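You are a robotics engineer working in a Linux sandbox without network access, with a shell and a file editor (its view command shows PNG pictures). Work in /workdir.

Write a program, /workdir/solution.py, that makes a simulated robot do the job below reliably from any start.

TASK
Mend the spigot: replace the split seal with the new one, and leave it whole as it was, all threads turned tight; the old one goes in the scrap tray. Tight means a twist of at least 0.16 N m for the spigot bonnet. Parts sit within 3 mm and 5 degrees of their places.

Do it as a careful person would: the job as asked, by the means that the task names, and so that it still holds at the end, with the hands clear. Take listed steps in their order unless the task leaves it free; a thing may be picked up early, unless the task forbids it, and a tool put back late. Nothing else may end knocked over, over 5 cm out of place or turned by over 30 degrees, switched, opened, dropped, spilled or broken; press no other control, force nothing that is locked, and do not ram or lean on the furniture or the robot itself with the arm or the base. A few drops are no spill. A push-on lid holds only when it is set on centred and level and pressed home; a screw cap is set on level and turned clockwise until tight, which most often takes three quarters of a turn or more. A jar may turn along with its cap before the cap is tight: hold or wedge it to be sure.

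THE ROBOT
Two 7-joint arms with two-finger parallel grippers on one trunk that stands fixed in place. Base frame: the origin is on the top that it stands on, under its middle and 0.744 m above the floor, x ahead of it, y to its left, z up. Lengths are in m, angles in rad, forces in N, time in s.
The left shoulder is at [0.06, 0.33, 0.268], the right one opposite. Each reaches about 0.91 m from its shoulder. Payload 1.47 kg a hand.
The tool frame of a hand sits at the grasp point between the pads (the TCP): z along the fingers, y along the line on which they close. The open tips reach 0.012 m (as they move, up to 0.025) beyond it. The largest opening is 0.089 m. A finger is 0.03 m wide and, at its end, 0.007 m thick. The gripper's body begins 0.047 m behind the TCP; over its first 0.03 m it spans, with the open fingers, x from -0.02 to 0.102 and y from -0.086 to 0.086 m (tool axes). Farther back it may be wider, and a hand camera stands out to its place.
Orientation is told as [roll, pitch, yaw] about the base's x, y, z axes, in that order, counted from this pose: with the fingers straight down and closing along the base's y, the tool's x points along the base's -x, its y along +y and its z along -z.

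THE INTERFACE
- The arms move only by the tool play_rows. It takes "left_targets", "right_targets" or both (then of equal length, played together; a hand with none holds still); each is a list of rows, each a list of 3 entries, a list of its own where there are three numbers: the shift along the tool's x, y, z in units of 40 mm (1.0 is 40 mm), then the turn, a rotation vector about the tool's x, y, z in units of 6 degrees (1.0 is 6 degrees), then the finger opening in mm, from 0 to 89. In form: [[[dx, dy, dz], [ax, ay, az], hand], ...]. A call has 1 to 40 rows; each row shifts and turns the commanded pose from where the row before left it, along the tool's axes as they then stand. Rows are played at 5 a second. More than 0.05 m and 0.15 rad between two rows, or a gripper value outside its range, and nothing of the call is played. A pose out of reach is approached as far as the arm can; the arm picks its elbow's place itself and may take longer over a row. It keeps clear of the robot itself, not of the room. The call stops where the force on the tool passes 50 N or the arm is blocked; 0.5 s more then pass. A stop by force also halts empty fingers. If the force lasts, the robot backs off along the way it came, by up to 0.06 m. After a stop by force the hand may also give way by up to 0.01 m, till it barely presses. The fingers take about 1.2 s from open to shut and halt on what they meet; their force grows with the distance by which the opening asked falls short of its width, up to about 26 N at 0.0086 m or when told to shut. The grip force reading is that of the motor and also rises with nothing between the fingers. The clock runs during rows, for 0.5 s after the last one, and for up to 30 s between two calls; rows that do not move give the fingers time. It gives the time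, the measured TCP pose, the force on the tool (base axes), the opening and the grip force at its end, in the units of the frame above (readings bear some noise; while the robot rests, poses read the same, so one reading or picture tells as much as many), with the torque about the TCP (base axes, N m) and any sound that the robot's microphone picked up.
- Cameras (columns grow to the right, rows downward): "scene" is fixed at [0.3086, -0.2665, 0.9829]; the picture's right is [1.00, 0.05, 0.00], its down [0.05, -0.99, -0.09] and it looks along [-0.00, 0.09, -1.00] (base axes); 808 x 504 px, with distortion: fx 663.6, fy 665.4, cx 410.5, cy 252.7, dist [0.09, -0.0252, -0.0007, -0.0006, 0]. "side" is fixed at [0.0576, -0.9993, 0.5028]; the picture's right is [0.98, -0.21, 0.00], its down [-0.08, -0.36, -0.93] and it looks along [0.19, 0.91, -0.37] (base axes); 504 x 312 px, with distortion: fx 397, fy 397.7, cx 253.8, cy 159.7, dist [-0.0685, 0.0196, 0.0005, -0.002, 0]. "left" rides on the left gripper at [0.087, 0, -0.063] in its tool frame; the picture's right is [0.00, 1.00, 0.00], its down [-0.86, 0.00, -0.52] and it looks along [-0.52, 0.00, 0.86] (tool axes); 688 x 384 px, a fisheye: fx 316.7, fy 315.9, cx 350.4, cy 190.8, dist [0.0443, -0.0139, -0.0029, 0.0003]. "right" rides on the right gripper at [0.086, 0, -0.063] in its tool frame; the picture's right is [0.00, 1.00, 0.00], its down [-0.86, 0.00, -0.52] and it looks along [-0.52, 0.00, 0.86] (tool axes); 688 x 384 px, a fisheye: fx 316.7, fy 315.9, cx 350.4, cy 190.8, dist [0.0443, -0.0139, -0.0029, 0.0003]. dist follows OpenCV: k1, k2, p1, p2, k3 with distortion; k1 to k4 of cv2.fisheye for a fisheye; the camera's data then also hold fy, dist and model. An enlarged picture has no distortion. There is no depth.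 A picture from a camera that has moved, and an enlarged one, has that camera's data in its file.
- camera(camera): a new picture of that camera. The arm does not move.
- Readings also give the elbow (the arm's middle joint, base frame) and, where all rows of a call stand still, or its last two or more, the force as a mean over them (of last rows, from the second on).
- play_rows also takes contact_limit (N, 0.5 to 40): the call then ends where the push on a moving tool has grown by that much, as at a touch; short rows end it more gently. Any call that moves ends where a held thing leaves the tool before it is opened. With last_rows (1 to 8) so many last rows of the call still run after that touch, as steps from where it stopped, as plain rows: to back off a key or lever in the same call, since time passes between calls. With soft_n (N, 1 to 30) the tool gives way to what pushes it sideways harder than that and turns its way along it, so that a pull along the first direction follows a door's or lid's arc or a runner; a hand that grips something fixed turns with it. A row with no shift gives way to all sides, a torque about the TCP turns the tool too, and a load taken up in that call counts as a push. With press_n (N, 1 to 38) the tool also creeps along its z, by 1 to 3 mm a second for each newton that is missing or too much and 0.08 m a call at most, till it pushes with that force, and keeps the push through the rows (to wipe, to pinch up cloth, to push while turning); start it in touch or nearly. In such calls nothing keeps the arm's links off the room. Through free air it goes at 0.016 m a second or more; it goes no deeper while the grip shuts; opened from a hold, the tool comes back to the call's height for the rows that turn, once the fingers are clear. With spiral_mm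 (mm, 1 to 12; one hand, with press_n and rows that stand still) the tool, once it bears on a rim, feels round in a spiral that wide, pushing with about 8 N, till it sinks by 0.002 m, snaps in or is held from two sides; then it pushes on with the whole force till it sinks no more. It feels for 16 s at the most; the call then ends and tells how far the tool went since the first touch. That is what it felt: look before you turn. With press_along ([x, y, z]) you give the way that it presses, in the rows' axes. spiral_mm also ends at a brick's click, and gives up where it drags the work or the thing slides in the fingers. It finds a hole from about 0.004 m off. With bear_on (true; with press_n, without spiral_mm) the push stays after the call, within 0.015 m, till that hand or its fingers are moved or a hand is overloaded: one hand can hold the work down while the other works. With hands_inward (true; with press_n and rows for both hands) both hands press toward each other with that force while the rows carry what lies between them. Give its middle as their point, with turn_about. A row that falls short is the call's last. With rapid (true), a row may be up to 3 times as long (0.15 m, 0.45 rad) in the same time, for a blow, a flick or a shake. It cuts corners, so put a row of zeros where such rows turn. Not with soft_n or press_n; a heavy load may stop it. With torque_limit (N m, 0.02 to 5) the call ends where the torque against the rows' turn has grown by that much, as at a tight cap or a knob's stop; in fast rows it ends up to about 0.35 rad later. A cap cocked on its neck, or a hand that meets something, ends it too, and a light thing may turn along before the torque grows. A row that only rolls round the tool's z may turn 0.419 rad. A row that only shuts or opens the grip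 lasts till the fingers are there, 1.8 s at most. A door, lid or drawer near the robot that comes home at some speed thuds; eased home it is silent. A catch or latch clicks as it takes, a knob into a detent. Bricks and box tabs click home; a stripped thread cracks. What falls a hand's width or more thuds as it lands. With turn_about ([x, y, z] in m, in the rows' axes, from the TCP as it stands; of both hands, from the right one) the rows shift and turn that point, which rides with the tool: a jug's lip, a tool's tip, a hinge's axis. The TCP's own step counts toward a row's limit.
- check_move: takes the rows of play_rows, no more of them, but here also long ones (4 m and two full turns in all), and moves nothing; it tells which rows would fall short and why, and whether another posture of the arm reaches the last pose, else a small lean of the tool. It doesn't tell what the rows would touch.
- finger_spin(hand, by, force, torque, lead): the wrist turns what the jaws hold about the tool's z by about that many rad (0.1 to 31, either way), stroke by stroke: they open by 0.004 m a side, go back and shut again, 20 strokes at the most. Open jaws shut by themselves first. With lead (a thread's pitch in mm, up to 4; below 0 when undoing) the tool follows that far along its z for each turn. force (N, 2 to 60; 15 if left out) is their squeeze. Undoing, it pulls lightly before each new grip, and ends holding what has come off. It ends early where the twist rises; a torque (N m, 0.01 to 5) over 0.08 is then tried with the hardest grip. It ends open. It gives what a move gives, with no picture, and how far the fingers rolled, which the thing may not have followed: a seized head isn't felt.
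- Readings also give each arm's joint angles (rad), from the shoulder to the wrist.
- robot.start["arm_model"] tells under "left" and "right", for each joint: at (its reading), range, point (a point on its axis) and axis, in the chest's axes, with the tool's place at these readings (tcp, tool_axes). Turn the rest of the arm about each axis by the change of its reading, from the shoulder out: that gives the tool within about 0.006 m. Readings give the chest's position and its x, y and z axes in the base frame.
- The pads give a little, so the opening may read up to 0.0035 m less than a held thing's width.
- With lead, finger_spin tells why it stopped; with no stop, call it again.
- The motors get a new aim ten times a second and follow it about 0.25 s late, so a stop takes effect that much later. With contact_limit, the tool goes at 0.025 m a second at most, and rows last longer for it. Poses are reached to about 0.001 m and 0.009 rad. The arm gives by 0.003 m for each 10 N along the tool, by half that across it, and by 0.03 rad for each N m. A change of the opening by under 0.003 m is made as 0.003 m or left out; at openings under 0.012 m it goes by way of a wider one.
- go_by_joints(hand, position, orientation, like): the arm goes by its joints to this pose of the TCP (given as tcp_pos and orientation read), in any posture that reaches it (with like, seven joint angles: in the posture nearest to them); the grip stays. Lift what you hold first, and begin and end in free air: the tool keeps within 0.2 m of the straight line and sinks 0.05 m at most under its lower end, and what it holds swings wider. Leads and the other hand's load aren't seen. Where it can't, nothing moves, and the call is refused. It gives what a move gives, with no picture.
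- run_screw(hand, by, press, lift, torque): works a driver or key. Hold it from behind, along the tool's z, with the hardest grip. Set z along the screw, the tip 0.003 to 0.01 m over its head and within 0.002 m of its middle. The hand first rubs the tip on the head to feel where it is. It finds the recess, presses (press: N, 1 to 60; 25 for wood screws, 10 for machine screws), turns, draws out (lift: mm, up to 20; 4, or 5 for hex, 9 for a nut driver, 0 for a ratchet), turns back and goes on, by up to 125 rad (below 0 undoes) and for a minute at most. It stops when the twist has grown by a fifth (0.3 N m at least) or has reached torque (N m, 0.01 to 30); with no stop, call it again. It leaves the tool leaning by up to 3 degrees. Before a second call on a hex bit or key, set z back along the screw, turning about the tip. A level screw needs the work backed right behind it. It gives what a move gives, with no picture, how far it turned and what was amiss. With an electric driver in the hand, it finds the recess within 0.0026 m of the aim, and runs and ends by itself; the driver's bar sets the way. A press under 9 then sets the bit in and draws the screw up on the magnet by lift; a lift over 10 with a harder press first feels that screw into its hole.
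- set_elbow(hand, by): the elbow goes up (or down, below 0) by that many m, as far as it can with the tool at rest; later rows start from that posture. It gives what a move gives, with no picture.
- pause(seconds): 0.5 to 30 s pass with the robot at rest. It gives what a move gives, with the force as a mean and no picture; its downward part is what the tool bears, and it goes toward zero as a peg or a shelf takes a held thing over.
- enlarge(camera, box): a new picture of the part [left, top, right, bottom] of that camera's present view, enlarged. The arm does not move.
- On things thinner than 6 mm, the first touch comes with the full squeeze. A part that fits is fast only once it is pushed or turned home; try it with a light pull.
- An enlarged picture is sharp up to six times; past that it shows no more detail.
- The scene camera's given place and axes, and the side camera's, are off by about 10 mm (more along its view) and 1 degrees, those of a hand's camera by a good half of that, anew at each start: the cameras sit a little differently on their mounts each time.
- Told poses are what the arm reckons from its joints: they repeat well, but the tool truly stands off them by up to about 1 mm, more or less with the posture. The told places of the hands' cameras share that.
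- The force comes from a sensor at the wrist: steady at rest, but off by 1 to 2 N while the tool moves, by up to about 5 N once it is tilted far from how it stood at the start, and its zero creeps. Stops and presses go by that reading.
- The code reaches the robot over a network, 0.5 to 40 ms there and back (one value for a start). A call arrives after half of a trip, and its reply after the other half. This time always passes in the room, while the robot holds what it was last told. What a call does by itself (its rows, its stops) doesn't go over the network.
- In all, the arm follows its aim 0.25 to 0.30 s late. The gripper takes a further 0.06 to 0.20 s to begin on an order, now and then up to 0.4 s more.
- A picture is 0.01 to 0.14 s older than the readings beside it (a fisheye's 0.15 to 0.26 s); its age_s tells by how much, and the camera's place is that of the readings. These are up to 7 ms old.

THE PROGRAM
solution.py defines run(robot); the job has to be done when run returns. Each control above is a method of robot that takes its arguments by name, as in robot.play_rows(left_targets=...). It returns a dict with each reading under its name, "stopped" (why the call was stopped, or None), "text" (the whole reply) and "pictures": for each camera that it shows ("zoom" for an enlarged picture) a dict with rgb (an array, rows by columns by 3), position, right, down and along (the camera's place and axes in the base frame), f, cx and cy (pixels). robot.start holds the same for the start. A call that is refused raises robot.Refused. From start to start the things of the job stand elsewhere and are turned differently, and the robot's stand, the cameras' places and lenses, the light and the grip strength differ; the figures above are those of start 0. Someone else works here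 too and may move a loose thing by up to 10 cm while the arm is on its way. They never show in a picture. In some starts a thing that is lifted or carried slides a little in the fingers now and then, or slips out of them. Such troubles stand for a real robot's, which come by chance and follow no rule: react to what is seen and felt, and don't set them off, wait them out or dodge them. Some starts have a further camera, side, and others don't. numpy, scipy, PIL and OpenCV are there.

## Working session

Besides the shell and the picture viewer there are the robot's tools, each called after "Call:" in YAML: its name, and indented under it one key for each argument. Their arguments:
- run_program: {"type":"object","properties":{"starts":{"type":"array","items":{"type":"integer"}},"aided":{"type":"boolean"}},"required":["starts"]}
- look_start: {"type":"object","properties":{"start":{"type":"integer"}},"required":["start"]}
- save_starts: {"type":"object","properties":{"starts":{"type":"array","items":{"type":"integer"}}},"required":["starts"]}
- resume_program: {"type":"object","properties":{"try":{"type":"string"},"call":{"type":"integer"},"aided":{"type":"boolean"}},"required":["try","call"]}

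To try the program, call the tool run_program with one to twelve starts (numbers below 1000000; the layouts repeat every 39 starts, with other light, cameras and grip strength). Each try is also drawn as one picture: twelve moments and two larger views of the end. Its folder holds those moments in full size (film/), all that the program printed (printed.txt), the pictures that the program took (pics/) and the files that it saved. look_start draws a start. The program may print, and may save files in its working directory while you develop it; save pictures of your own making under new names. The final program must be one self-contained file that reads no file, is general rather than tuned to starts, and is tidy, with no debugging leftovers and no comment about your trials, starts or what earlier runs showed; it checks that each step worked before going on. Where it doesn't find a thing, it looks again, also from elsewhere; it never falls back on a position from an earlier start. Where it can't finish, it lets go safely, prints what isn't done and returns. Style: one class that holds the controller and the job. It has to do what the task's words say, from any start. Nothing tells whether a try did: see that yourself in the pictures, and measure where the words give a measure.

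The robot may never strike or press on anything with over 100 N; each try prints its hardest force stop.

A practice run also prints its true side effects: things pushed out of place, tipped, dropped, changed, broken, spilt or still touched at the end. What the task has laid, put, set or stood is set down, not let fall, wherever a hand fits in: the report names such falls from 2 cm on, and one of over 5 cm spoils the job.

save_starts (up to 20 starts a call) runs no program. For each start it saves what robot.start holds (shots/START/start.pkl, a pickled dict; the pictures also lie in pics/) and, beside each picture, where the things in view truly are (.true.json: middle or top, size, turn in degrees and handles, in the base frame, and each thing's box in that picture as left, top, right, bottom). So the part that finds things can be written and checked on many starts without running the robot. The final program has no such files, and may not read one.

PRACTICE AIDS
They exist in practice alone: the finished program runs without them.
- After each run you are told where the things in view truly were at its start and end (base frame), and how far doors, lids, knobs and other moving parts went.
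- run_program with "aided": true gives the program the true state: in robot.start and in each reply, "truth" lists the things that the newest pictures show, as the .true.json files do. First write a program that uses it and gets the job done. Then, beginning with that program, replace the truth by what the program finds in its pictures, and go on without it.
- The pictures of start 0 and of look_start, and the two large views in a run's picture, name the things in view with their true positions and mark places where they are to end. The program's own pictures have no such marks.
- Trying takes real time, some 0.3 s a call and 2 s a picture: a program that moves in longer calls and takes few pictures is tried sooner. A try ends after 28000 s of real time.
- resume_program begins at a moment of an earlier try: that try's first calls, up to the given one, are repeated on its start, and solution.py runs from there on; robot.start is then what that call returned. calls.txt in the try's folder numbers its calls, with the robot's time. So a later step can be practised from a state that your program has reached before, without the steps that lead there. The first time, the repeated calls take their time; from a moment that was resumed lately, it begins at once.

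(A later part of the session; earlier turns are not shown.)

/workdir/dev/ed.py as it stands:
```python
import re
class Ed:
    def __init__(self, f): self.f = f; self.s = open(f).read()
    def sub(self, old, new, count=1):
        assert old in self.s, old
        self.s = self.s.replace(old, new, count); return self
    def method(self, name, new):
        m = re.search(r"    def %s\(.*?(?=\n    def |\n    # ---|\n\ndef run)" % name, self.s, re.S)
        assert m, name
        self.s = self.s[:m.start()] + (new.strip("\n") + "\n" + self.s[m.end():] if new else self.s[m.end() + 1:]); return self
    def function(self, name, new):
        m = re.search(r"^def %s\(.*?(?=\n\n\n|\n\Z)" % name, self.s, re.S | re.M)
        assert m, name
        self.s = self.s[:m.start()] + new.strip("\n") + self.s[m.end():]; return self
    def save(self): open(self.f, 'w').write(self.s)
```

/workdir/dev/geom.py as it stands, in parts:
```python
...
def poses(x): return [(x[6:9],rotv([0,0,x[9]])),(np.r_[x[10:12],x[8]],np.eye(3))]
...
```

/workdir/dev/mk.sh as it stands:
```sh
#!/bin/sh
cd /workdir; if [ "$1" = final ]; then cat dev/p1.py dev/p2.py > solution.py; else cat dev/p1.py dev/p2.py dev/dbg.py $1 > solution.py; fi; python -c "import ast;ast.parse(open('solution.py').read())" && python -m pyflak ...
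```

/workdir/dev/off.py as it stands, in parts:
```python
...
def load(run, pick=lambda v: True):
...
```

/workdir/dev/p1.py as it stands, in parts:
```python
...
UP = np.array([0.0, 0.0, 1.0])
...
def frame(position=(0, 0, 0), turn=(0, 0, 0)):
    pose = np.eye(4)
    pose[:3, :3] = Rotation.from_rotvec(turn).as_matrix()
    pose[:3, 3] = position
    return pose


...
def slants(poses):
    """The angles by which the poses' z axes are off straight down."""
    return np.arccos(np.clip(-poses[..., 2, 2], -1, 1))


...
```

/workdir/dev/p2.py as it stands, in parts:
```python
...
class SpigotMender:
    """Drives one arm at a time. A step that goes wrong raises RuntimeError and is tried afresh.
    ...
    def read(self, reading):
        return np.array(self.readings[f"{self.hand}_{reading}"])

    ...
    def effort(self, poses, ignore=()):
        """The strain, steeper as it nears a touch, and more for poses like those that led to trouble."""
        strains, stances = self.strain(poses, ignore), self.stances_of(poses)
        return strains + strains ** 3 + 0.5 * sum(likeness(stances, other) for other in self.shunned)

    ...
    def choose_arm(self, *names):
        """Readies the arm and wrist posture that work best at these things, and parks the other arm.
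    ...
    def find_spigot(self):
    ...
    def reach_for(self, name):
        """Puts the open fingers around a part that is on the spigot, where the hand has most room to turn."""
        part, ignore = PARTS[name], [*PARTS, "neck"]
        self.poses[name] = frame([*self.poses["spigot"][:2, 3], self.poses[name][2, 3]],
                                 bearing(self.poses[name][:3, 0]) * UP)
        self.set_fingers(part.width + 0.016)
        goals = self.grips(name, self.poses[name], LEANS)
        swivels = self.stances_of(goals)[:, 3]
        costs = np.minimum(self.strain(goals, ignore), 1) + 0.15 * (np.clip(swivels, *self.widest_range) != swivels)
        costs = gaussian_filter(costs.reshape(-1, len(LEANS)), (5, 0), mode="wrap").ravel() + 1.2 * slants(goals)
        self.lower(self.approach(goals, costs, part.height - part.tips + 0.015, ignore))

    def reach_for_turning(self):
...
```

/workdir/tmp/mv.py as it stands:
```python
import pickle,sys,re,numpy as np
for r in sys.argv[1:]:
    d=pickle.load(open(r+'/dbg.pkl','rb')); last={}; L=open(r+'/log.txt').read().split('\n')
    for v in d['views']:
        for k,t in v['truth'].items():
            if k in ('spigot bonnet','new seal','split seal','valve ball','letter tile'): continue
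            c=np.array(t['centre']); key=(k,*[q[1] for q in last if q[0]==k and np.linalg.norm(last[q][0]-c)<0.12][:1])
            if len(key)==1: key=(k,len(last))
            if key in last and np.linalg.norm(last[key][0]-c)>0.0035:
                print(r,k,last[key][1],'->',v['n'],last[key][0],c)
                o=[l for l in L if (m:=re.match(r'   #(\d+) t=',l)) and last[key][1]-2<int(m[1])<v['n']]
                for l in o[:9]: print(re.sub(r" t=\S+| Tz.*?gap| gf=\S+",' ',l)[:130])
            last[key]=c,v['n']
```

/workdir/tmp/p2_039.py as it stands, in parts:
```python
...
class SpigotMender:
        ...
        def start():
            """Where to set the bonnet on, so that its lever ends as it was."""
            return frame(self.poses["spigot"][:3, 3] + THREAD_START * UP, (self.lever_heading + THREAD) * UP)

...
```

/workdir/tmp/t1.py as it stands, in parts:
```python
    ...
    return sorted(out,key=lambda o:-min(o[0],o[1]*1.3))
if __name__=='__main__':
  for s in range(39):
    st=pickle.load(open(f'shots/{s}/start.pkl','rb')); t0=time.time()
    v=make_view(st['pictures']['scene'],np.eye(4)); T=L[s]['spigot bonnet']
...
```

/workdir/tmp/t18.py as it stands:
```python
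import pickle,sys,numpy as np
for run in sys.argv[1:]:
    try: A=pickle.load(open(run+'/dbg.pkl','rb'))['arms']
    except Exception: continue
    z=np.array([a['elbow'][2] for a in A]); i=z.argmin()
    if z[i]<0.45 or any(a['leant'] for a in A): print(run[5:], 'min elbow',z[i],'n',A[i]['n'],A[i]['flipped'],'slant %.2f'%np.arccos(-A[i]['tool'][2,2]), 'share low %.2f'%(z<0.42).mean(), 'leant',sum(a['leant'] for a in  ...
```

View /workdir/runs/046_start150/film.png

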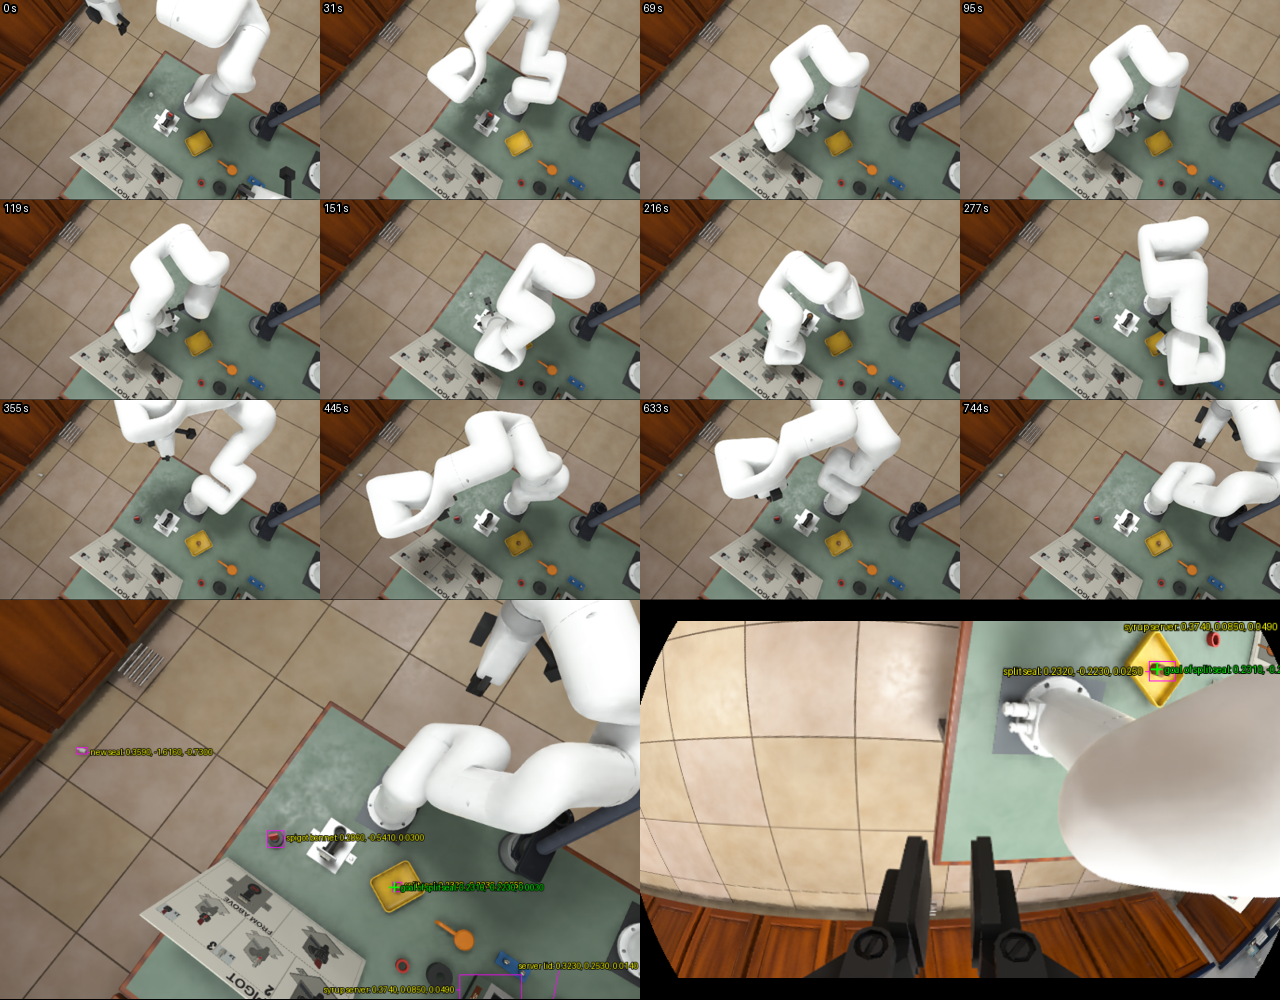

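```bash
cd /workdir && grep -E "FINAL|SPIGOT|press_stem| hold " runs/046_start71/log.txt | cut -c1-160; grep "axis" runs/046_start71/log.txt | tr -d ' \n' | sed 's/axis/ /g'; echo; grep -B12 "> press_stem" runs/046_start71/log.txt | cut -c1-170 | grep -v sight | tail -42
```

```text
   SPIGOT [723.  680.4  -9.9] ERR [-1.   0.4 -0.9] yaw 90 truetilt 0 mount [0.6 0.2 3.3] left False
press_stem 0
   -> press_stem 0.0012
press_stem 0
   -> press_stem -0.0001
   #180 hold new seal slide 2.3 TRUE-shift [0.9 0.8 0.3] tilt 1
press_stem 20
   -> press_stem -0.0025
   #241 hold bonnet slide -0.0 TRUE-shift [1.  0.  0.3] tilt 0
   #330 FINAL bonnet dz 1.9 dyaw 6.8 fit 0.99 ERR [-1.   0.7  2.2] yaw 90 truetilt 0
   #348 FINAL bonnet dz 2.3 dyaw 0.5 fit 1.0 ERR [-1.   0.1  2.5] yaw 90 truetilt 0
 [723.680.3] [723.1680.2] [723.2680.3] [723.2680.3] [723.2680.3] [723.4680.3] [723.4680.2] [723.5680.2] [723.5680.1] [723.4680.1] [723.5680.3] [723.5680.3] [723.5680.3] [723.4680.4] [723.4680.2] [723.3680.2] [723.3680.3] [723.4680.3] [723.4680.1] [723.4680.1] [723.5680.2] [723.4680.3] [723.4680.3] [723.5680.2] [723.5680.2] [723.5680.1] [723.5680.1] [723.5680.2] [723.6680.3] [723.6680.3] [723.6680.2] [723.6680.2] [723.5680.1] [723.5680.] [723.6680.3] [723.6680.3] [723.6680.2] [723.5680.2] [723.5680.3]
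   #113 t=206.3 n=8  xy=[555.  726.6] h=120.2 sw=-0.33 ln=0.25 F=[0.3, -0.4, -0.2] Tz=0.02 gap=38.7 gf=28.0 
set_down
   #115 t=210.3 n=17 {'contact_limit': 6} xy=[555.  726.7] h=48.2 sw=-0.33 ln=0.25 F=[0.1, -0.3, 0.1] Tz=0.01 gap=38.7 gf=28.3 
   #116 t=213.6 n=21 {'contact_limit': 3} xy=[554.9 726.7] h=33.1 sw=-0.33 ln=0.25 F=[-0.1, -0.4, 1.0] Tz=0.01 gap=38.7 gf=27.7 STOP14 
   #117 t=215.2 n=3  xy=[554.9 726.7] h=33.1 sw=-0.33 ln=0.25 F=[0.1, -0.4, 0.2] Tz=0.01 gap=55.1 gf=0.1 
   #119 t=218.1 n=12  xy=[553.9 726.3] h=175.7 sw=-0.34 ln=0.25 F=[0.2, -0.3, 0.0] Tz=0.0 gap=55.1 gf=0.1 
scrap_split_seal
press_stem 0
   #120 t=220.1 n=3  xy=[553.9 726.2] h=175.5 sw=-0.33 ln=0.25 F=[0.2, -0.3, 0.1] Tz=0.0 gap=0.0 gf=21.8 
   #122 t=223.5 n=14  xy=[716.  675.5] h=160.8 sw=-1.40 ln=0.35 F=[0.1, -0.2, 0.3] Tz=0.0 gap=0.0 gf=22.2 
   #123 t=227.8 n=24 {'contact_limit': 3} xy=[715.5 675.2] h=126.8 sw=-1.40 ln=0.35 F=[-0.1, -0.3, 0.6] Tz=0.01 gap=0.0 gf=22.2 STOP19 
   #125 t=229.4 n=5  xy=[715.  675.3] h=160.2 sw=-1.40 ln=0.35 F=[0.0, -0.2, 0.4] Tz=0.0 gap=0.0 gf=22.4 
   -> press_stem 0.0012
--
locate split seal
   #131 t=233.7 n=7  xy=[700.  656.8] h=197.5 sw=-1.39 ln=0.17 F=[0.1, -0.4, 0.0] Tz=0.0 gap=0.0 gf=22.2 
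   -> shows_on_spigot 1.0
choose_arm split seal tray
   -> choose_arm 0.0
pull_seal split seal
press_stem 0
   #134 t=235.2 n=4  xy=[716.4 676.2] h=160.8 sw=-1.40 ln=0.35 F=[0.1, -0.3, 0.3] Tz=0.01 gap=0.0 gf=22.1 
   #135 t=239.8 n=24 {'contact_limit': 3} xy=[715.7 675.7] h=125.5 sw=-1.40 ln=0.35 F=[-0.2, -0.1, 1.0] Tz=0.01 gap=0.0 gf=22.6 STOP20 
   #137 t=241.3 n=5  xy=[715.9 675.7] h=160.7 sw=-1.40 ln=0.35 F=[0.0, 0.0, 0.1] Tz=0.0 gap=0.0 gf=22.3 
   -> press_stem -0.0001
--
   #211 t=339.0 n=3  xy=[715.3 675.9] h=131.4 sw=-1.40 ln=0.38 F=[-3.3, -1.7, 16.3] Tz=-0.02 gap=0.0 gf=20.9 
   #212 t=340.1 n=3  xy=[715.1 676. ] h=131.3 sw=-1.41 ln=0.38 F=[-2.0, -1.0, 17.7] Tz=-0.02 gap=0.0 gf=21.3 
   #213 t=341.3 n=3  xy=[715. 676.] h=131.1 sw=-1.41 ln=0.38 F=[-3.6, -1.8, 20.0] Tz=-0.02 gap=0.0 gf=21.0 
   #214 t=342.4 n=3  xy=[714.5 676.1] h=130.7 sw=-1.41 ln=0.38 F=[-2.1, -1.2, 20.2] Tz=0.01 gap=0.0 gf=20.6 
   #215 t=343.6 n=3  xy=[713.9 675.8] h=129.6 sw=-1.41 ln=0.38 F=[-2.9, -0.6, 19.8] Tz=0.01 gap=0.0 gf=21.4 
   #216 t=344.7 n=3  xy=[712.9 675.8] h=127.7 sw=-1.41 ln=0.38 F=[-2.8, -1.3, 19.1] Tz=0.0 gap=0.0 gf=20.8 
   #217 t=345.9 n=3  xy=[712.8 675.8] h=127.4 sw=-1.41 ln=0.38 F=[-4.0, -1.3, 20.0] Tz=0.01 gap=0.0 gf=20.9 
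   #218 t=347.0 n=3  xy=[711.4 674.8] h=122.4 sw=-1.41 ln=0.38 F=[-2.0, -1.4, 16.3] Tz=0.0 gap=0.0 gf=20.7 
   #219 t=348.2 n=3  xy=[711.4 674.3] h=122.1 sw=-1.40 ln=0.38 F=[-2.7, -1.7, 18.2] Tz=0.0 gap=0.0 gf=20.3 
   #220 t=349.3 n=3  xy=[711.3 673.7] h=121.7 sw=-1.40 ln=0.38 F=[-3.3, -1.8, 19.3] Tz=0.01 gap=0.0 gf=20.8 
   #221 t=350.7 n=4  xy=[711.2 673.3] h=123.1 sw=-1.41 ln=0.38 F=[-0.4, -0.7, 2.5] Tz=0.0 gap=0.0 gf=20.7 
   #223 t=352.2 n=5  xy=[711.5 674.4] h=160.5 sw=-1.42 ln=0.38 F=[-0.2, -0.2, 0.5] Tz=0.0 gap=0.0 gf=21.0 
   -> press_stem -0.0025
```

```bash
cd /workdir && grep -A22 "^tighten" runs/046_start212/log.txt | grep -v axis | head -22 | cut -c1-330; python tmp/t18.py runs/046*; python tmp/mv.py runs/046* | grep runs/
```

```text
tighten
   #208 t=328.7 n=3  xy=[513.7 854. ] h=175.3 sw=-2.41 ln=0.00 F=[0.1, 0.1, 0.4] Tz=0.03 gap=55.0 gf=0.1 
   #210 t=333.9 n=23  xy=[510.3 851.8] h=181.3 sw=0.07 ln=0.13 F=[0.2, 0.2, 0.4] Tz=0.02 gap=55.0 gf=0.0 
   #211 t=337.9 n=17 {'contact_limit': 6} xy=[511.1 851.6] h=107.0 sw=0.07 ln=0.13 F=[0.3, 0.1, 0.3] Tz=0.02 gap=55.0 gf=0.0 
swivel_range
   #212 check left hand would fall short: row 18 (row 18: the arm is stretched; short by 0.001 m and 0.052 rad; no clear posture reaches the last pose from here; it does with the tool 
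   -> swivel_range [-1.8771  1.8729]
   #214 t=341.6 n=16  xy=[516.5 853.3] h=107.8 sw=1.88 ln=0.13 F=[0.1, 0.4, 0.5] Tz=0.02 gap=55.0 gf=0.1 the left upper arm leant on something, up to 15 N
   #215 t=342.8 n=3  xy=[516.5 853.4] h=107.7 sw=1.88 ln=0.13 F=[0.2, 0.3, 0.4] Tz=0.02 gap=55.0 gf=0.1 the left upper arm leant on something, up to 10 N
   #216 t=344.5 n=3  xy=[515.6 852.9] h=106.7 sw=1.88 ln=0.13 F=[-0.2, -0.8, 1.0] Tz=0.06 gap=39.7 gf=27.7 the left upper arm leant on something, up to 14 N
   #217 t=351.3 n=31 {'torque_limit': 0.2} xy=[512.  856.3] h=105.7 sw=-1.89 ln=0.13 F=[3.4, 2.3, 0.6] Tz=0.04 gap=39.7 gf=28.6 the left upper arm leant on something, up to 8 N
   #218 t=352.8 n=3  xy=[510.8 857. ] h=106.5 sw=-1.89 ln=0.13 F=[0.2, 0.2, 0.4] Tz=0.01 gap=55.7 gf=0.0 
   #219 t=359.6 n=31  xy=[515.8 852.9] h=106.9 sw=1.87 ln=0.13 F=[0.0, 0.2, 0.1] Tz=0.02 gap=55.7 gf=0.2 the left upper arm leant on something, up to 8 N
   #220 t=360.7 n=3  xy=[515.8 852.8] h=106.9 sw=1.87 ln=0.13 F=[0.0, 0.1, 0.1] Tz=0.02 gap=55.7 gf=0.1 
   #221 t=362.4 n=3  xy=[516.4 852.6] h=106.8 sw=1.88 ln=0.13 F=[2.4, 1.4, 0.3] Tz=-0.02 gap=40.0 gf=27.5 
   #222 t=369.6 n=31 {'torque_limit': 0.2} xy=[511.4 857. ] h=105.8 sw=-1.89 ln=0.13 F=[7.1, 8.6, 0.6] Tz=0.08 gap=40.0 gf=27.2 
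   #223 t=372.0 n=3  xy=[511.4 857. ] h=105.8 sw=-1.89 ln=0.13 F=[0.2, 0.2, 0.3] Tz=0.0 gap=56.0 gf=0.0 
   #224 t=378.7 n=31  xy=[515.1 851.6] h=106.3 sw=1.88 ln=0.13 F=[-0.1, 0.1, 0.6] Tz=0.02 gap=56.0 gf=0.1 
   #225 t=379.9 n=3  xy=[515.6 853.2] h=105.3 sw=1.88 ln=0.13 F=[-0.1, 0.0, 0.4] Tz=0.01 gap=56.0 gf=0.1 the left upper arm leant on something, up to 5 N
   #226 t=381.6 n=3  xy=[515.6 853.3] h=105.4 sw=1.88 ln=0.13 F=[0.0, 0.0, 0.5] Tz=0.01 gap=40.0 gf=27.2 
   #227 t=388.4 n=31 {'torque_limit': 0.2} xy=[512.  856.3] h=104.2 sw=-1.89 ln=0.13 F=[3.3, 1.3, 0.4] Tz=0.07 gap=40.0 gf=27.1 the left upper arm leant on something, up to 4 N
--
046_start212 min elbow 0.3638 n 41 False slant 0.13 share low 0.57 leant 15
046_start233 min elbow 0.3639 n 235 False slant 0.40 share low 0.04 leant 0
046_start30 min elbow 0.389 n 186 True slant 0.00 share low 0.17 leant 0
046_start71 min elbow 0.351 n 34 False slant 0.26 share low 0.78 leant 0
```

View /workdir/runs/046_start212/film.png

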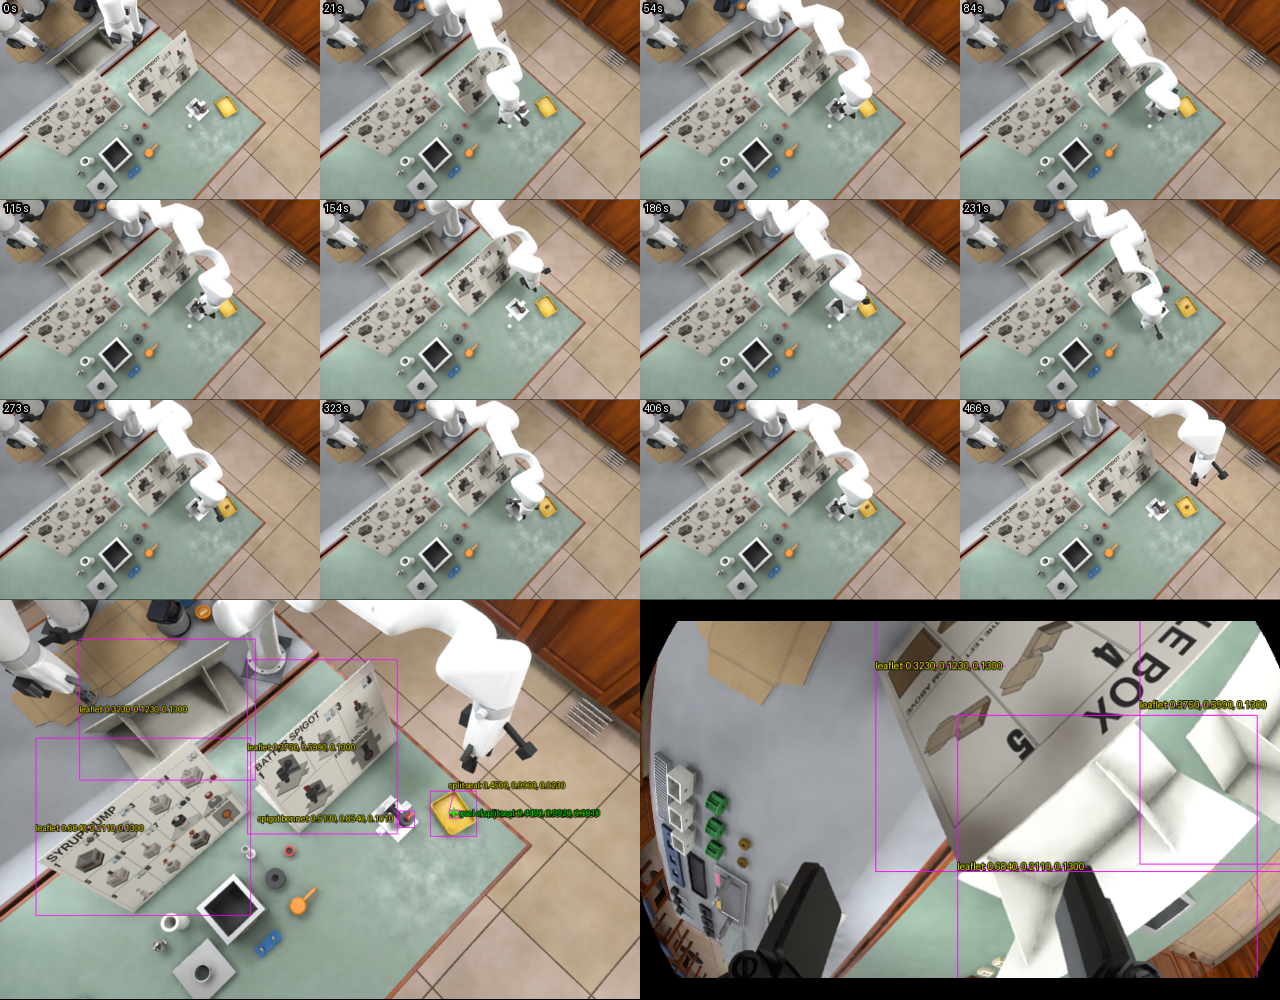

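```bash
cd /workdir && cat dev/off.py; cat tmp/t19.py; python tmp/t19.py 046_start212 1 14 2>&1 | cut -c1-200; python tmp/t19.py 046_start212 208 222 2>&1 | cut -c1-200; grep leant runs/046_start212/log.txt | head -3 | cut -c1-250
```

```text
"""Offline replay of a run's views."""
import glob, pickle, sys, os
import numpy as np, cv2
from PIL import Image
np.set_printoptions(precision=4, suppress=True, linewidth=200, legacy="1.25")
exec(open('/workdir/dev/p1.py').read() + open('/workdir/dev/p2.py').read())
def mm(v): return (np.asarray(v) * 1000).round(1)
TN = {"bonnet": "spigot bonnet", "tray": "scrap tray"}
def load(run, pick=lambda v: True):
    d = pickle.load(open(run + '/dbg.pkl', 'rb'))
    files = sorted([f for f in glob.glob(run + '/pics/*.png') if not os.path.basename(f).startswith('000')], key=lambda f: int(os.path.basename(f).split('_')[0]))
    cache = 'tmp/keys_' + os.path.basename(run) + '.pkl'
    if not os.path.exists(cache):
        keys = {}
        for f in files:
            rgb = np.array(Image.open(f).convert('RGB')); keys[int(rgb.sum())] = f, table_colour(np.log(rgb.astype(np.float32) + 6))
        pickle.dump(keys, open(cache, 'wb'))
    keys = pickle.load(open(cache, 'rb')); green = None
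    for v in d['views']:
        if v.get('key') not in keys: continue
        f, g = keys[v['key']]
        if v['pic'].get('model'): green = g
        if not pick(v): continue
        rgb = np.array(Image.open(f).convert('RGB'))
        view = make_view(dict(v['pic'], rgb=rgb), v['mount'], green); view.rgb = rgb; view.file = f
        view.fingers = (finger_shape(v['gap']), v['tool'])
        m = SpigotMender.__new__(SpigotMender)
        m.poses = dict(v['poses']); m.held = v['held']; m.in_hand = v['in_hand']; m.table = v['table']; m.hand = v['hand']; m.flipped = v.get('flipped')
        m.tool = lambda v=v: v['tool']; m.look = lambda *a, view=view, **k: view; m.shoulders = d.get('shoulders')
        yield m, view, v
def draw(view, model, pose, others=(), img=None, col=(255, 0, 255), s=1):
    img = cv2.resize(view.rgb, None, fx=s, fy=s, interpolation=cv2.INTER_CUBIC) if img is None else img
    p = inv(view.pose) @ pose
    seen, outline = visible_edges(model, p, others)
    for q, o in zip(edge_pixels(view, model, p, seen)[0], outline):
        cv2.circle(img, tuple(int(x) for x in ((q + .5) * s - .5).round()), 1, col if o else (0, 255, 255), -1)
    return img
exec(open('/workdir/dev/off.py').read())
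run,a0,a1=sys.argv[1],int(sys.argv[2]),int(sys.argv[3])
d=pickle.load(open(f'runs/{run}/dbg.pkl','rb')); m=SpigotMender.__new__(SpigotMender); m.shoulders=d['shoulders']
for a in d['arms']:
    m.hand,m.flipped=a['hand'],a['flipped']
    if a0<=a['n']<=a1: print(a['n'],m.stances_of(a['tool'])[0].round(2),np.round(a['elbow'],2),np.round(a['joints'],2))
1 [ 0.38  0.43  0.41  2.84  0.   -0.  ] [-0.    0.29  0.56] [-0.44 -0.42  0.1   1.92  0.04  1.64  2.8 ]
3 [ 0.49  0.82  0.29  2.09  0.12 -0.12] [0.19 0.46 0.5 ] [-0.74  0.52 -0.17  1.22  0.11  1.24  2.04]
8 [ 0.5   0.84  0.19  2.1   0.12 -0.12] [0.21 0.48 0.48] [-0.74  0.62 -0.18  1.35  0.14  1.02  2.02]
12 [ 0.51  0.84  0.19 -1.03  0.17 -0.  ] [0.19 0.51 0.46] [-1.02  0.7   0.33  1.23 -0.36  1.14 -0.84]
208 [ 0.51  0.85  0.17 -2.41  0.   -0.  ] [0.22 0.54 0.4 ] [-1.    0.94  0.31  0.82 -0.26  1.41 -2.32]
210 [ 0.51  0.85  0.18  0.07  0.11 -0.08] [0.22 0.5  0.45] [-0.78  0.72 -0.11  1.19  0.08  1.1   0.04]
211 [ 0.51  0.85  0.1   0.07  0.11 -0.08] [0.23 0.51 0.44] [-0.78  0.79 -0.11  1.29  0.09  0.93  0.03]
214 [0.52 0.85 0.1  1.88 0.06 0.12] [0.28 0.51 0.37] [-0.61  1.07 -0.47  0.82  0.29  1.35  1.81]
215 [0.52 0.85 0.1  1.88 0.06 0.12] [0.28 0.51 0.37] [-0.61  1.07 -0.47  0.82  0.29  1.35  1.81]
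216 [0.52 0.85 0.1  1.88 0.05 0.12] [0.27 0.51 0.37] [-0.61  1.07 -0.47  0.83  0.29  1.34  1.8 ]
217 [ 0.51  0.86  0.1  -1.89 -0.12 -0.07] [0.22 0.56 0.37] [-1.03  1.05  0.3   0.82 -0.14  1.34 -1.87]
218 [ 0.51  0.86  0.1  -1.89 -0.12 -0.07] [0.22 0.56 0.37] [-1.03  1.05  0.3   0.82 -0.14  1.34 -1.87]
219 [0.52 0.85 0.1  1.87 0.05 0.12] [0.27 0.51 0.37] [-0.61  1.07 -0.47  0.83  0.29  1.35  1.79]
220 [0.52 0.85 0.1  1.87 0.05 0.12] [0.27 0.51 0.37] [-0.61  1.07 -0.47  0.83  0.29  1.35  1.79]
221 [0.52 0.85 0.1  1.88 0.06 0.12] [0.28 0.51 0.37] [-0.61  1.06 -0.47  0.84  0.29  1.34  1.8 ]
222 [ 0.51  0.86  0.1  -1.89 -0.11 -0.07] [0.22 0.56 0.37] [-1.03  1.05  0.3   0.83 -0.13  1.33 -1.86]
   #3 t=6.5 n=15  xy=[493.8 824.1] h=287.8 sw=2.09 ln=0.17 F=[-0.4, 0.0, 0.5] Tz=0.01 gap=56.0 gf=0.2 the left upper arm leant on something, up to 5 N
   #8 t=8.9 n=5  xy=[498.5 841.8] h=188.1 sw=2.10 ln=0.17 F=[-0.1, 0.0, 0.2] Tz=0.01 gap=56.0 gf=0.1 the left upper arm leant on something, up to 6 N
   #12 t=15.4 n=29  xy=[509.9 837.6] h=188.6 sw=-1.03 ln=0.17 F=[-0.2, 0.0, 0.4] Tz=0.01 gap=56.0 gf=0.1 the left upper arm leant on something, up to 7 N
```

```bash
cd /workdir && dev/sum.sh runs/039* runs/045_start47 runs/045_start189 | cut -c1-420; ls tmp/*.py | xargs; ls shots | wc -l
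```

```text
039_start42 | S[ 0.6 -0.3 -0.1] left False | sw-2.4:2.4 | p0.2 | p0.0 | e76.0/L0.13 | p0.0 | e78.3 | sw-2.3:2.3 | dz -0.1 dyaw 0.9 fit 0.97 | min n0.9 t0.79 b0.88 checks 0
039_start47 | S[ 0.4 -0.6 -0.1] left False | sw-1.9:-1.9 | !! unscrew the hand has no room to turn | sw-1.9:-1.9 | !! unscrew the hand has no room to turn | sw-1.9:-1.9 | !! unscrew the hand has no room to turn | sw-1.9:-1.9 | !! unscrew the hand has no room to turn | sw-1.9:-1.9 | !! unscrew the hand has no room to turn | sw-1.9:-1.9 | !! unscrew the hand has no room to turn | min n0.93 checks 45
039_start55 | S[-0.2 0.4 1. ] left False | sw1.3:2.3 | p0.0 | p0.1 | e78.0/L0.13 | p-0.1 | e78.5 | sw1.2:2.4 | sw1.4:2.4 | dz 0.1 dyaw 2.0 fit 0.9 | min n0.91 t0.82 b0.91 checks 3
039_start56 | S[-0. 0.7 1.3] left False | sw-2.3:2.3 | p0.2 | p-0.4 | !! seat_new_seal the new seal slipped out of the fingers | hold 1.8 [ 0.8 -0.5 2. ] tilt 0 | e77.2 | p-0.1 | e78.4 | sw-2.3:2.3 | dz -0.0 dyaw 2.4 fit 0.95 | min n0.85 t0.69 b0.96 checks 0
039_start71 | S[-0.5 0.4 0.3] left False | !! unscrew the arm finds no free way to the place | !! unscrew the arm finds no free way to the place | !! unscrew the arm finds no free way to the place | !! unscrew the arm finds no free way to the place | !! unscrew the arm finds no free way to the place | !! unscrew the arm finds no free way to the place | min n0.81 checks 61
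039_start76 | S[-0.7 0.3 -0. ] left False | sw1.2:2.4 | p-0.0 | p-0.2 | !! pick_up the new seal is no longer where it was | e77.5 | p0.1 | e78.5 | sw0.9:2.4 | dz 0.2 dyaw -2.1 fit 0.89 | min n0.33 t0.67 b0.9 checks 2
045_start47 | S[ 0.6 -0.3 0.5] left False | sw1.2:2.4/L0.26 | p0.3/L0.17 | p0.1/L0.17 | e78.0/L0.27 | p-0.2/L0.19 | e78.3/L0.13 | sw1.2:2.4/L0.13 | dz -0.2 dyaw 3.2 fit 0.88 | min n0.9 t0.74 b0.92 checks 2
045_start189 | S[0.3 0.3 0.4] right True | sw-2.1:2.1 | p0.0 | p-0.1 | e75.0 | p-0.3 | e78.5 | sw-2.1:2.1 | dz -0.1 dyaw 2.1 fit 0.94 | min n0.9 t0.81 b0.95 checks 0
tmp/col.py tmp/e.py tmp/el.py tmp/mc.py tmp/mont.py tmp/mv.py tmp/p1_021.py tmp/p1_033.py tmp/p1_039.py tmp/p2_021.py tmp/p2_033.py tmp/p2_039.py tmp/sheet.py tmp/t1.py tmp/t10.py tmp/t11.py tmp/t12.py tmp/t13.py tmp/t14.py tmp/t15.py tmp/t16.py tmp/t17.py tmp/t18.py tmp/t19.py tmp/t2.py tmp/t3.py tmp/t30.py tmp/t4.py tmp/t5.py tmp/t6.py tmp/t7.py tmp/t8.py tmp/t9.py tmp/tw.py
139
```

```bash
cd /workdir && cat > tmp/t31.py <<'E'
exec(open('/workdir/dev/off.py').read())
from multiprocessing import Pool
class R:
    Refused=ValueError
def one(s):
    r=R(); r.start=pickle.load(open(f'shots/{s}/start.pkl','rb'))
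    m=SpigotMender(r)
    try: m.find_spigot()
    except Exception as e: return s,'nofind '+repr(e)
    m.take_posture=lambda *a:None
    m.choose_arm("new seal","tray","spigot","spigot","spigot")
    def sf(o): m.opening=o
    m.set_fingers=sf; m.lower=lambda g:None; out=[]
    def ap(goals,costs=0,lift=0,ignore=()):
        above=frame(lift*UP)@goals
        c=costs+np.maximum(m.effort(goals,ignore),m.effort(above,ignore)); b=c.argmin()
        out.append('lean %.2f cost %.2f upright %.2f'%(slants(goals)[b],c[b],c[slants(goals)<.01].min()))
    m.approach=ap
    m.reach_for('bonnet')
    return s,f"{m.hand} {m.flipped} {m.poses['spigot'][:2,3].round(2)} "+out[0]
if __name__=='__main__':
    S=sorted(int(x) for x in os.listdir('shots') if x.isdigit())
    with Pool(4) as p: res=p.map(one,S)
    for s,t in res:
        if 'lean 0.00' not in t: print(s,s%39,t)
    print(len(res))
E
nproc; time OMP_NUM_THREADS=1 python tmp/t31.py
```

```text
2
5 5 right True [ 0.19 -0.29] lean 0.39 cost 3.14 upright 20.82
8 8 left False [ 0.16 -0.23] lean 0.26 cost 1.29 upright 1.54
16 16 left False [ 0.15 -0.26] lean 0.39 cost 2.13 upright 42.67
28 28 left False [ 0.19 -0.26] lean 0.13 cost 0.94 upright 0.99
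37 37 left False [ 0.16 -0.24] lean 0.39 cost 1.45 upright 2.84
38 38 left False [ 0.16 -0.21] lean 0.13 cost 1.10 upright 1.12
47 8 left False [ 0.18 -0.25] lean 0.13 cost 1.05 upright 1.10
71 32 left False [0.73 0.67] lean 0.26 cost 1.20 upright 90.16
86 8 left False [ 0.17 -0.23] lean 0.13 cost 1.14 upright 1.31
110 32 right True [ 0.18 -0.24] lean 0.26 cost 1.30 upright 3.13
111 33 left False [ 0.18 -0.3 ] lean 0.13 cost 1.04 upright 6.23
120 3 right True [ 0.25 -0.3 ] lean 0.13 cost 1.09 upright 1.23
125 8 left False [ 0.16 -0.26] lean 0.26 cost 1.39 upright 13.33
150 33 right True [ 0.2  -0.41] lean 0.39 cost 1.54 upright 2.08
164 8 left False [ 0.13 -0.24] lean 0.39 cost 2.00 upright 22.49
201 6 right True [ 0.22 -0.26] lean 0.26 cost 1.26 upright 1.45
203 8 left False [ 0.15 -0.26] lean 0.39 cost 1.78 upright 34.08
211 16 left False [ 0.16 -0.23] lean 0.39 cost 1.46 upright 1.83
212 17 left False [0.52 0.85] lean 0.13 cost 0.94 upright 1.36
227 32 left False [ 0.17 -0.3 ] lean 0.26 cost 1.29 upright 35.49
232 37 left False [ 0.16 -0.22] lean 0.26 cost 1.25 upright 1.34
233 38 left False [ 0.07 -0.19] lean 0.39 cost 2.88 upright 5.98
237 3 right True [ 0.22 -0.3 ] lean 0.39 cost 1.71 upright 2.76
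239 5 right True [ 0.2  -0.27] lean 0.39 cost 1.62 upright 3.87
242 8 left False [ 0.16 -0.25] lean 0.26 cost 1.36 upright 4.52
250 16 left False [ 0.14 -0.25] lean 0.39 cost 2.16 upright 46.03
276 3 right True [ 0.22 -0.29] lean 0.39 cost 1.42 upright 1.95
306 33 right True [ 0.21 -0.3 ] lean 0.39 cost 1.94 upright 3.46
139
real	1m19.013s
user	2m32.421s
sys	0m2.021s
```

```bash
cd /workdir && cat > tmp/e.py <<'E'
import sys; sys.path.insert(0,'dev')
from ed import Ed
e=Ed('dev/p2.py')
e.sub('''mode="wrap").ravel() + 1.2 * slants(goals)
''','''mode="wrap").ravel()
        costs += np.interp(slants(goals), [0, 0.13, 0.4], [0, 0.35, 0.7])
''')
e.save()
E
python tmp/e.py && dev/mk.sh
```

```text
1542 solution.py
```

Call:
run_program:
  starts: [110,164,227,237,306,271]
  aided: true

```text
start 110: the program ran to its end; ended at 462 s after 320 calls; force stops 0; side effects: none; picture: runs/047_start110/film.png
truly, at the start (base frame, m): new seal middle [0.184, -0.377, 0.014], turned -120.0 degrees; spigot bonnet middle [0.188, -0.207, 0.096], turned -97.0 degrees; scrap tray top [0.265, -0.064, -0.003], turned 80.0 degrees; leaflet middle [0.465, -0.198, 0.125], turned -97.0 degrees; scrap tray middle [0.265, -0.064, 0.004], turned -100.0 degrees; portion ring middle [0.39, 0.061, 0.0], turned -97.0 degrees; pump plunger middle [0.469, 0.138, 0.045], turned -97.0 degrees; pump head middle [0.268, 0.136, 0.008], turned -7.0 degrees; collar nut middle [0.37, 0.144, 0.004], turned -97.0 degrees
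truly, at the end (base frame, m): new seal middle [0.188, -0.207, 0.072], turned -59.0 degrees; spigot bonnet middle [0.188, -0.207, 0.096], turned -94.0 degrees; split seal middle [0.265, -0.064, 0.018], turned -98.0 degrees; scrap tray top [0.265, -0.064, -0.003], turned 80.0 degrees; scrap tray middle [0.265, -0.064, 0.004], turned -100.0 degrees; leaflet middle [0.465, -0.198, 0.125], turned -97.0 degrees; portion ring middle [0.39, 0.061, 0.0], turned -97.0 degrees; pump head middle [0.268, 0.136, 0.008], turned -7.0 degrees; syrup server middle [0.394, 0.272, 0.043], turned -97.0 degrees; collar nut middle [0.37, 0.144, 0.004], turned -97.0 degrees; pump cylinder middle [0.489, 0.392, 0.044], turned -97.0 degrees; pump plunger middle [0.469, 0.138, 0.045], turned -97.0 degrees; valve ball middle [0.273, 0.307, 0.006], turned -97.0 degrees; server lid middle [0.354, 0.443, 0.008], turned -97.0 degrees; valve ball middle [0.268, 0.267, 0.006], turned -97.0 degrees; ball rest middle [0.27, 0.287, -0.003], turned -97.0 degrees
The spigot is mended.

start 164: the program ran to its end; ended at 610 s after 388 calls; force stops 0; side effects: none; picture: runs/047_start164/film.png
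truly, at the start (base frame, m): new seal middle [0.085, -0.216, 0.019], turned 42.0 degrees; spigot bonnet middle [0.162, -0.242, 0.101], turned -99.0 degrees; scrap tray top [0.117, -0.069, 0.002], turned 64.0 degrees; leaflet middle [0.416, -0.266, 0.13], turned -94.0 degrees; portion ring middle [0.374, 0.018, 0.005], turned -99.0 degrees; pump plunger middle [0.457, 0.091, 0.05], turned -99.0 degrees; collar nut middle [0.357, 0.102, 0.009], turned -99.0 degrees; pump head middle [0.255, 0.098, 0.013], turned -9.0 degrees
truly, at the end (base frame, m): new seal middle [0.162, -0.242, 0.077], turned 12.0 degrees; spigot bonnet middle [0.162, -0.242, 0.101], turned -98.0 degrees; split seal middle [0.118, -0.071, 0.023], turned -92.0 degrees; scrap tray top [0.117, -0.07, 0.002], turned 64.0 degrees; scrap tray middle [0.117, -0.07, 0.009], turned -116.0 degrees; pump head middle [0.255, 0.098, 0.013], turned -9.0 degrees; portion ring middle [0.374, 0.018, 0.005], turned -99.0 degrees; collar nut middle [0.357, 0.102, 0.009], turned -99.0 degrees; leaflet middle [0.416, -0.266, 0.13], turned -94.0 degrees; valve ball middle [0.26, 0.228, 0.011], turned -99.0 degrees
Trouble: the bonnet is no longer where it was
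The spigot is mended.

start 227: the program ran to its end; ended at 630 s after 390 calls; force stops 0; side effects: none; picture: runs/047_start227/film.png
truly, at the start (base frame, m): new seal middle [0.172, -0.476, 0.021], turned -120.0 degrees; spigot bonnet middle [0.176, -0.306, 0.103], turned -97.0 degrees; scrap tray top [0.254, -0.164, 0.003], turned 80.0 degrees; pump plunger middle [0.458, 0.038, 0.051], turned -97.0 degrees; portion ring middle [0.379, -0.038, 0.006], turned -97.0 degrees; pump head middle [0.256, 0.037, 0.014], turned -7.0 degrees; collar nut middle [0.358, 0.045, 0.011], turned -97.0 degrees; scrap tray middle [0.254, -0.164, 0.01], turned -100.0 degrees; leaflet middle [0.453, -0.297, 0.132], turned -97.0 degrees; syrup server middle [0.383, 0.173, 0.049], turned -97.0 degrees
truly, at the end (base frame, m): new seal middle [0.176, -0.307, 0.079], turned -9.0 degrees; spigot bonnet middle [0.176, -0.306, 0.103], turned -98.0 degrees; split seal middle [0.257, -0.163, 0.025], turned -79.0 degrees; scrap tray top [0.254, -0.164, 0.003], turned 80.0 degrees; scrap tray middle [0.254, -0.164, 0.01], turned -100.0 degrees; leaflet middle [0.453, -0.297, 0.132], turned -97.0 degrees; portion ring middle [0.379, -0.038, 0.006], turned -97.0 degrees; pump head middle [0.256, 0.037, 0.014], turned -7.0 degrees; collar nut middle [0.358, 0.045, 0.011], turned -97.0 degrees; pump plunger middle [0.458, 0.038, 0.051], turned -97.0 degrees; valve ball middle [0.256, 0.168, 0.012], turned -97.0 degrees; syrup server middle [0.383, 0.173, 0.049], turned -97.0 degrees
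Trouble: the bonnet is no longer where it was
The spigot is mended.

start 237: the program ran to its end; ended at 822 s after 483 calls; force stops 0; side effects: none; picture: runs/047_start237/film.png
truly, at the start (base frame, m): new seal middle [0.18, -0.458, 0.02], turned -168.0 degrees; spigot bonnet middle [0.216, -0.295, 0.102], turned -92.0 degrees; scrap tray top [0.181, -0.127, 0.002], turned 124.0 degrees; pump head middle [0.267, 0.054, 0.013], turned -2.0 degrees; portion ring middle [0.395, -0.011, 0.005], turned -92.0 degrees; pump plunger middle [0.468, 0.072, 0.05], turned -92.0 degrees; collar nut middle [0.368, 0.07, 0.01], turned -92.0 degrees; leaflet middle [0.46, -0.267, 0.131], turned -93.0 degrees; scrap tray middle [0.181, -0.127, 0.009], turned -56.0 degrees
truly, at the end (base frame, m): new seal middle [0.216, -0.295, 0.078], turned 41.0 degrees; spigot bonnet middle [0.216, -0.295, 0.102], turned -91.0 degrees; split seal middle [0.182, -0.128, 0.024], turned -83.0 degrees; scrap tray top [0.181, -0.127, 0.002], turned 124.0 degrees; scrap tray middle [0.181, -0.127, 0.009], turned -56.0 degrees; pump head middle [0.267, 0.054, 0.013], turned -2.0 degrees; leaflet middle [0.46, -0.267, 0.131], turned -93.0 degrees; portion ring middle [0.395, -0.011, 0.005], turned -92.0 degrees; collar nut middle [0.368, 0.07, 0.01], turned -92.0 degrees; valve ball middle [0.256, 0.184, 0.011], turned -92.0 degrees; pump plunger middle [0.468, 0.072, 0.05], turned -92.0 degrees
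Trouble: the lever does not point as it did before
The spigot is mended.

start 306: the program ran to its end; ended at 512 s after 315 calls; force stops 0; side effects: none; picture: runs/047_start306/film.png
truly, at the start (base frame, m): new seal middle [0.149, -0.449, 0.013], turned 42.0 degrees; spigot bonnet middle [0.203, -0.306, 0.095], turned -93.0 degrees; scrap tray top [0.236, -0.123, -0.005], turned 59.0 degrees; pump plunger middle [0.463, 0.055, 0.043], turned -93.0 degrees; portion ring middle [0.388, -0.026, -0.002], turned -93.0 degrees; collar nut middle [0.362, 0.056, 0.003], turned -93.0 degrees; syrup server middle [0.379, 0.185, 0.041], turned -93.0 degrees; leaflet middle [0.668, 0.17, 0.124], turned -93.0 degrees; pump head middle [0.262, 0.042, 0.006], turned -3.0 degrees; leaflet middle [0.503, -0.319, 0.124], turned -94.0 degrees; scrap tray middle [0.236, -0.123, 0.002], turned -121.0 degrees; valve ball middle [0.254, 0.172, 0.004], turned -93.0 degrees; pump cylinder middle [0.466, 0.311, 0.042], turned -93.0 degrees; ball rest middle [0.255, 0.192, -0.005], turned -93.0 degrees; valve ball middle [0.256, 0.212, 0.004], turned -93.0 degrees
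truly, at the end (base frame, m): new seal middle [0.203, -0.306, 0.071], turned 109.0 degrees; spigot bonnet middle [0.325, -0.433, 0.022], turned -90.0 degrees; split seal middle [0.235, -0.124, 0.017], turned -44.0 degrees; scrap tray top [0.236, -0.123, -0.005], turned 59.0 degrees; leaflet middle [0.503, -0.319, 0.124], turned -94.0 degrees; pump cylinder middle [0.466, 0.311, 0.042], turned -93.0 degrees; syrup server middle [0.379, 0.185, 0.041], turned -93.0 degrees; pump spring middle [0.46, 0.386, 0.013], turned -93.0 degrees; server lid middle [0.328, 0.353, 0.007], turned -93.0 degrees; valve ball middle [0.256, 0.212, 0.004], turned -93.0 degrees; valve ball middle [0.254, 0.172, 0.004], turned -93.0 degrees; scrap tray middle [0.236, -0.123, 0.002], turned -121.0 degrees; ball rest middle [0.255, 0.192, -0.005], turned -93.0 degrees
Trouble: the arm finds no free way to the place
Trouble: the arm finds no free way to the place
Trouble: the arm finds no free way to the place
Trouble: the arm finds no free way to the place
Trouble: the arm finds no free way to the place
Trouble: the arm finds no free way to the place
Not done: screw the bonnet on tight; see that the split seal is still in the tray

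start 271: the program ran to its end; ended at 341 s after 231 calls; force stops 0; side effects: none; picture: runs/047_start271/film.png
truly, at the start (base frame, m): new seal middle [0.599, -0.56, 0.021], turned -124.0 degrees; spigot bonnet middle [0.469, -0.581, 0.102], turned -56.0 degrees; scrap tray top [0.352, -0.634, 0.003], turned -173.0 degrees; leaflet middle [0.554, 0.079, 0.132], turned -56.0 degrees; scrap tray middle [0.352, -0.634, 0.01], turned 7.0 degrees; pump cylinder middle [0.308, 0.071, 0.05], turned -56.0 degrees; syrup server middle [0.314, -0.082, 0.049], turned -56.0 degrees; pump plunger middle [0.459, -0.135, 0.051], turned -56.0 degrees; pump spring middle [0.258, 0.127, 0.021], turned -56.0 degrees; leaflet middle [0.719, -0.381, 0.132], turned -61.0 degrees; collar nut middle [0.378, -0.195, 0.011], turned -56.0 degrees; portion ring middle [0.448, -0.245, 0.006], turned -56.0 degrees; pump head middle [0.307, -0.268, 0.014], turned 34.0 degrees; server lid middle [0.172, 0.021, 0.014], turned -56.0 degrees; valve ball middle [0.199, -0.135, 0.012], turned -56.0 degrees; valve ball middle [0.222, -0.168, 0.012], turned -56.0 degrees
truly, at the end (base frame, m): new seal middle [0.469, -0.58, 0.079], turned -132.0 degrees; spigot bonnet middle [0.469, -0.581, 0.102], turned -56.0 degrees; split seal middle [0.35, -0.636, 0.025], turned -56.0 degrees; scrap tray top [0.352, -0.635, 0.003], turned -173.0 degrees; scrap tray middle [0.352, -0.635, 0.01], turned 7.0 degrees; leaflet middle [0.554, 0.079, 0.132], turned -56.0 degrees; pump cylinder middle [0.308, 0.071, 0.05], turned -56.0 degrees; pump spring middle [0.258, 0.127, 0.021], turned -56.0 degrees
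The spigot is mended.
```

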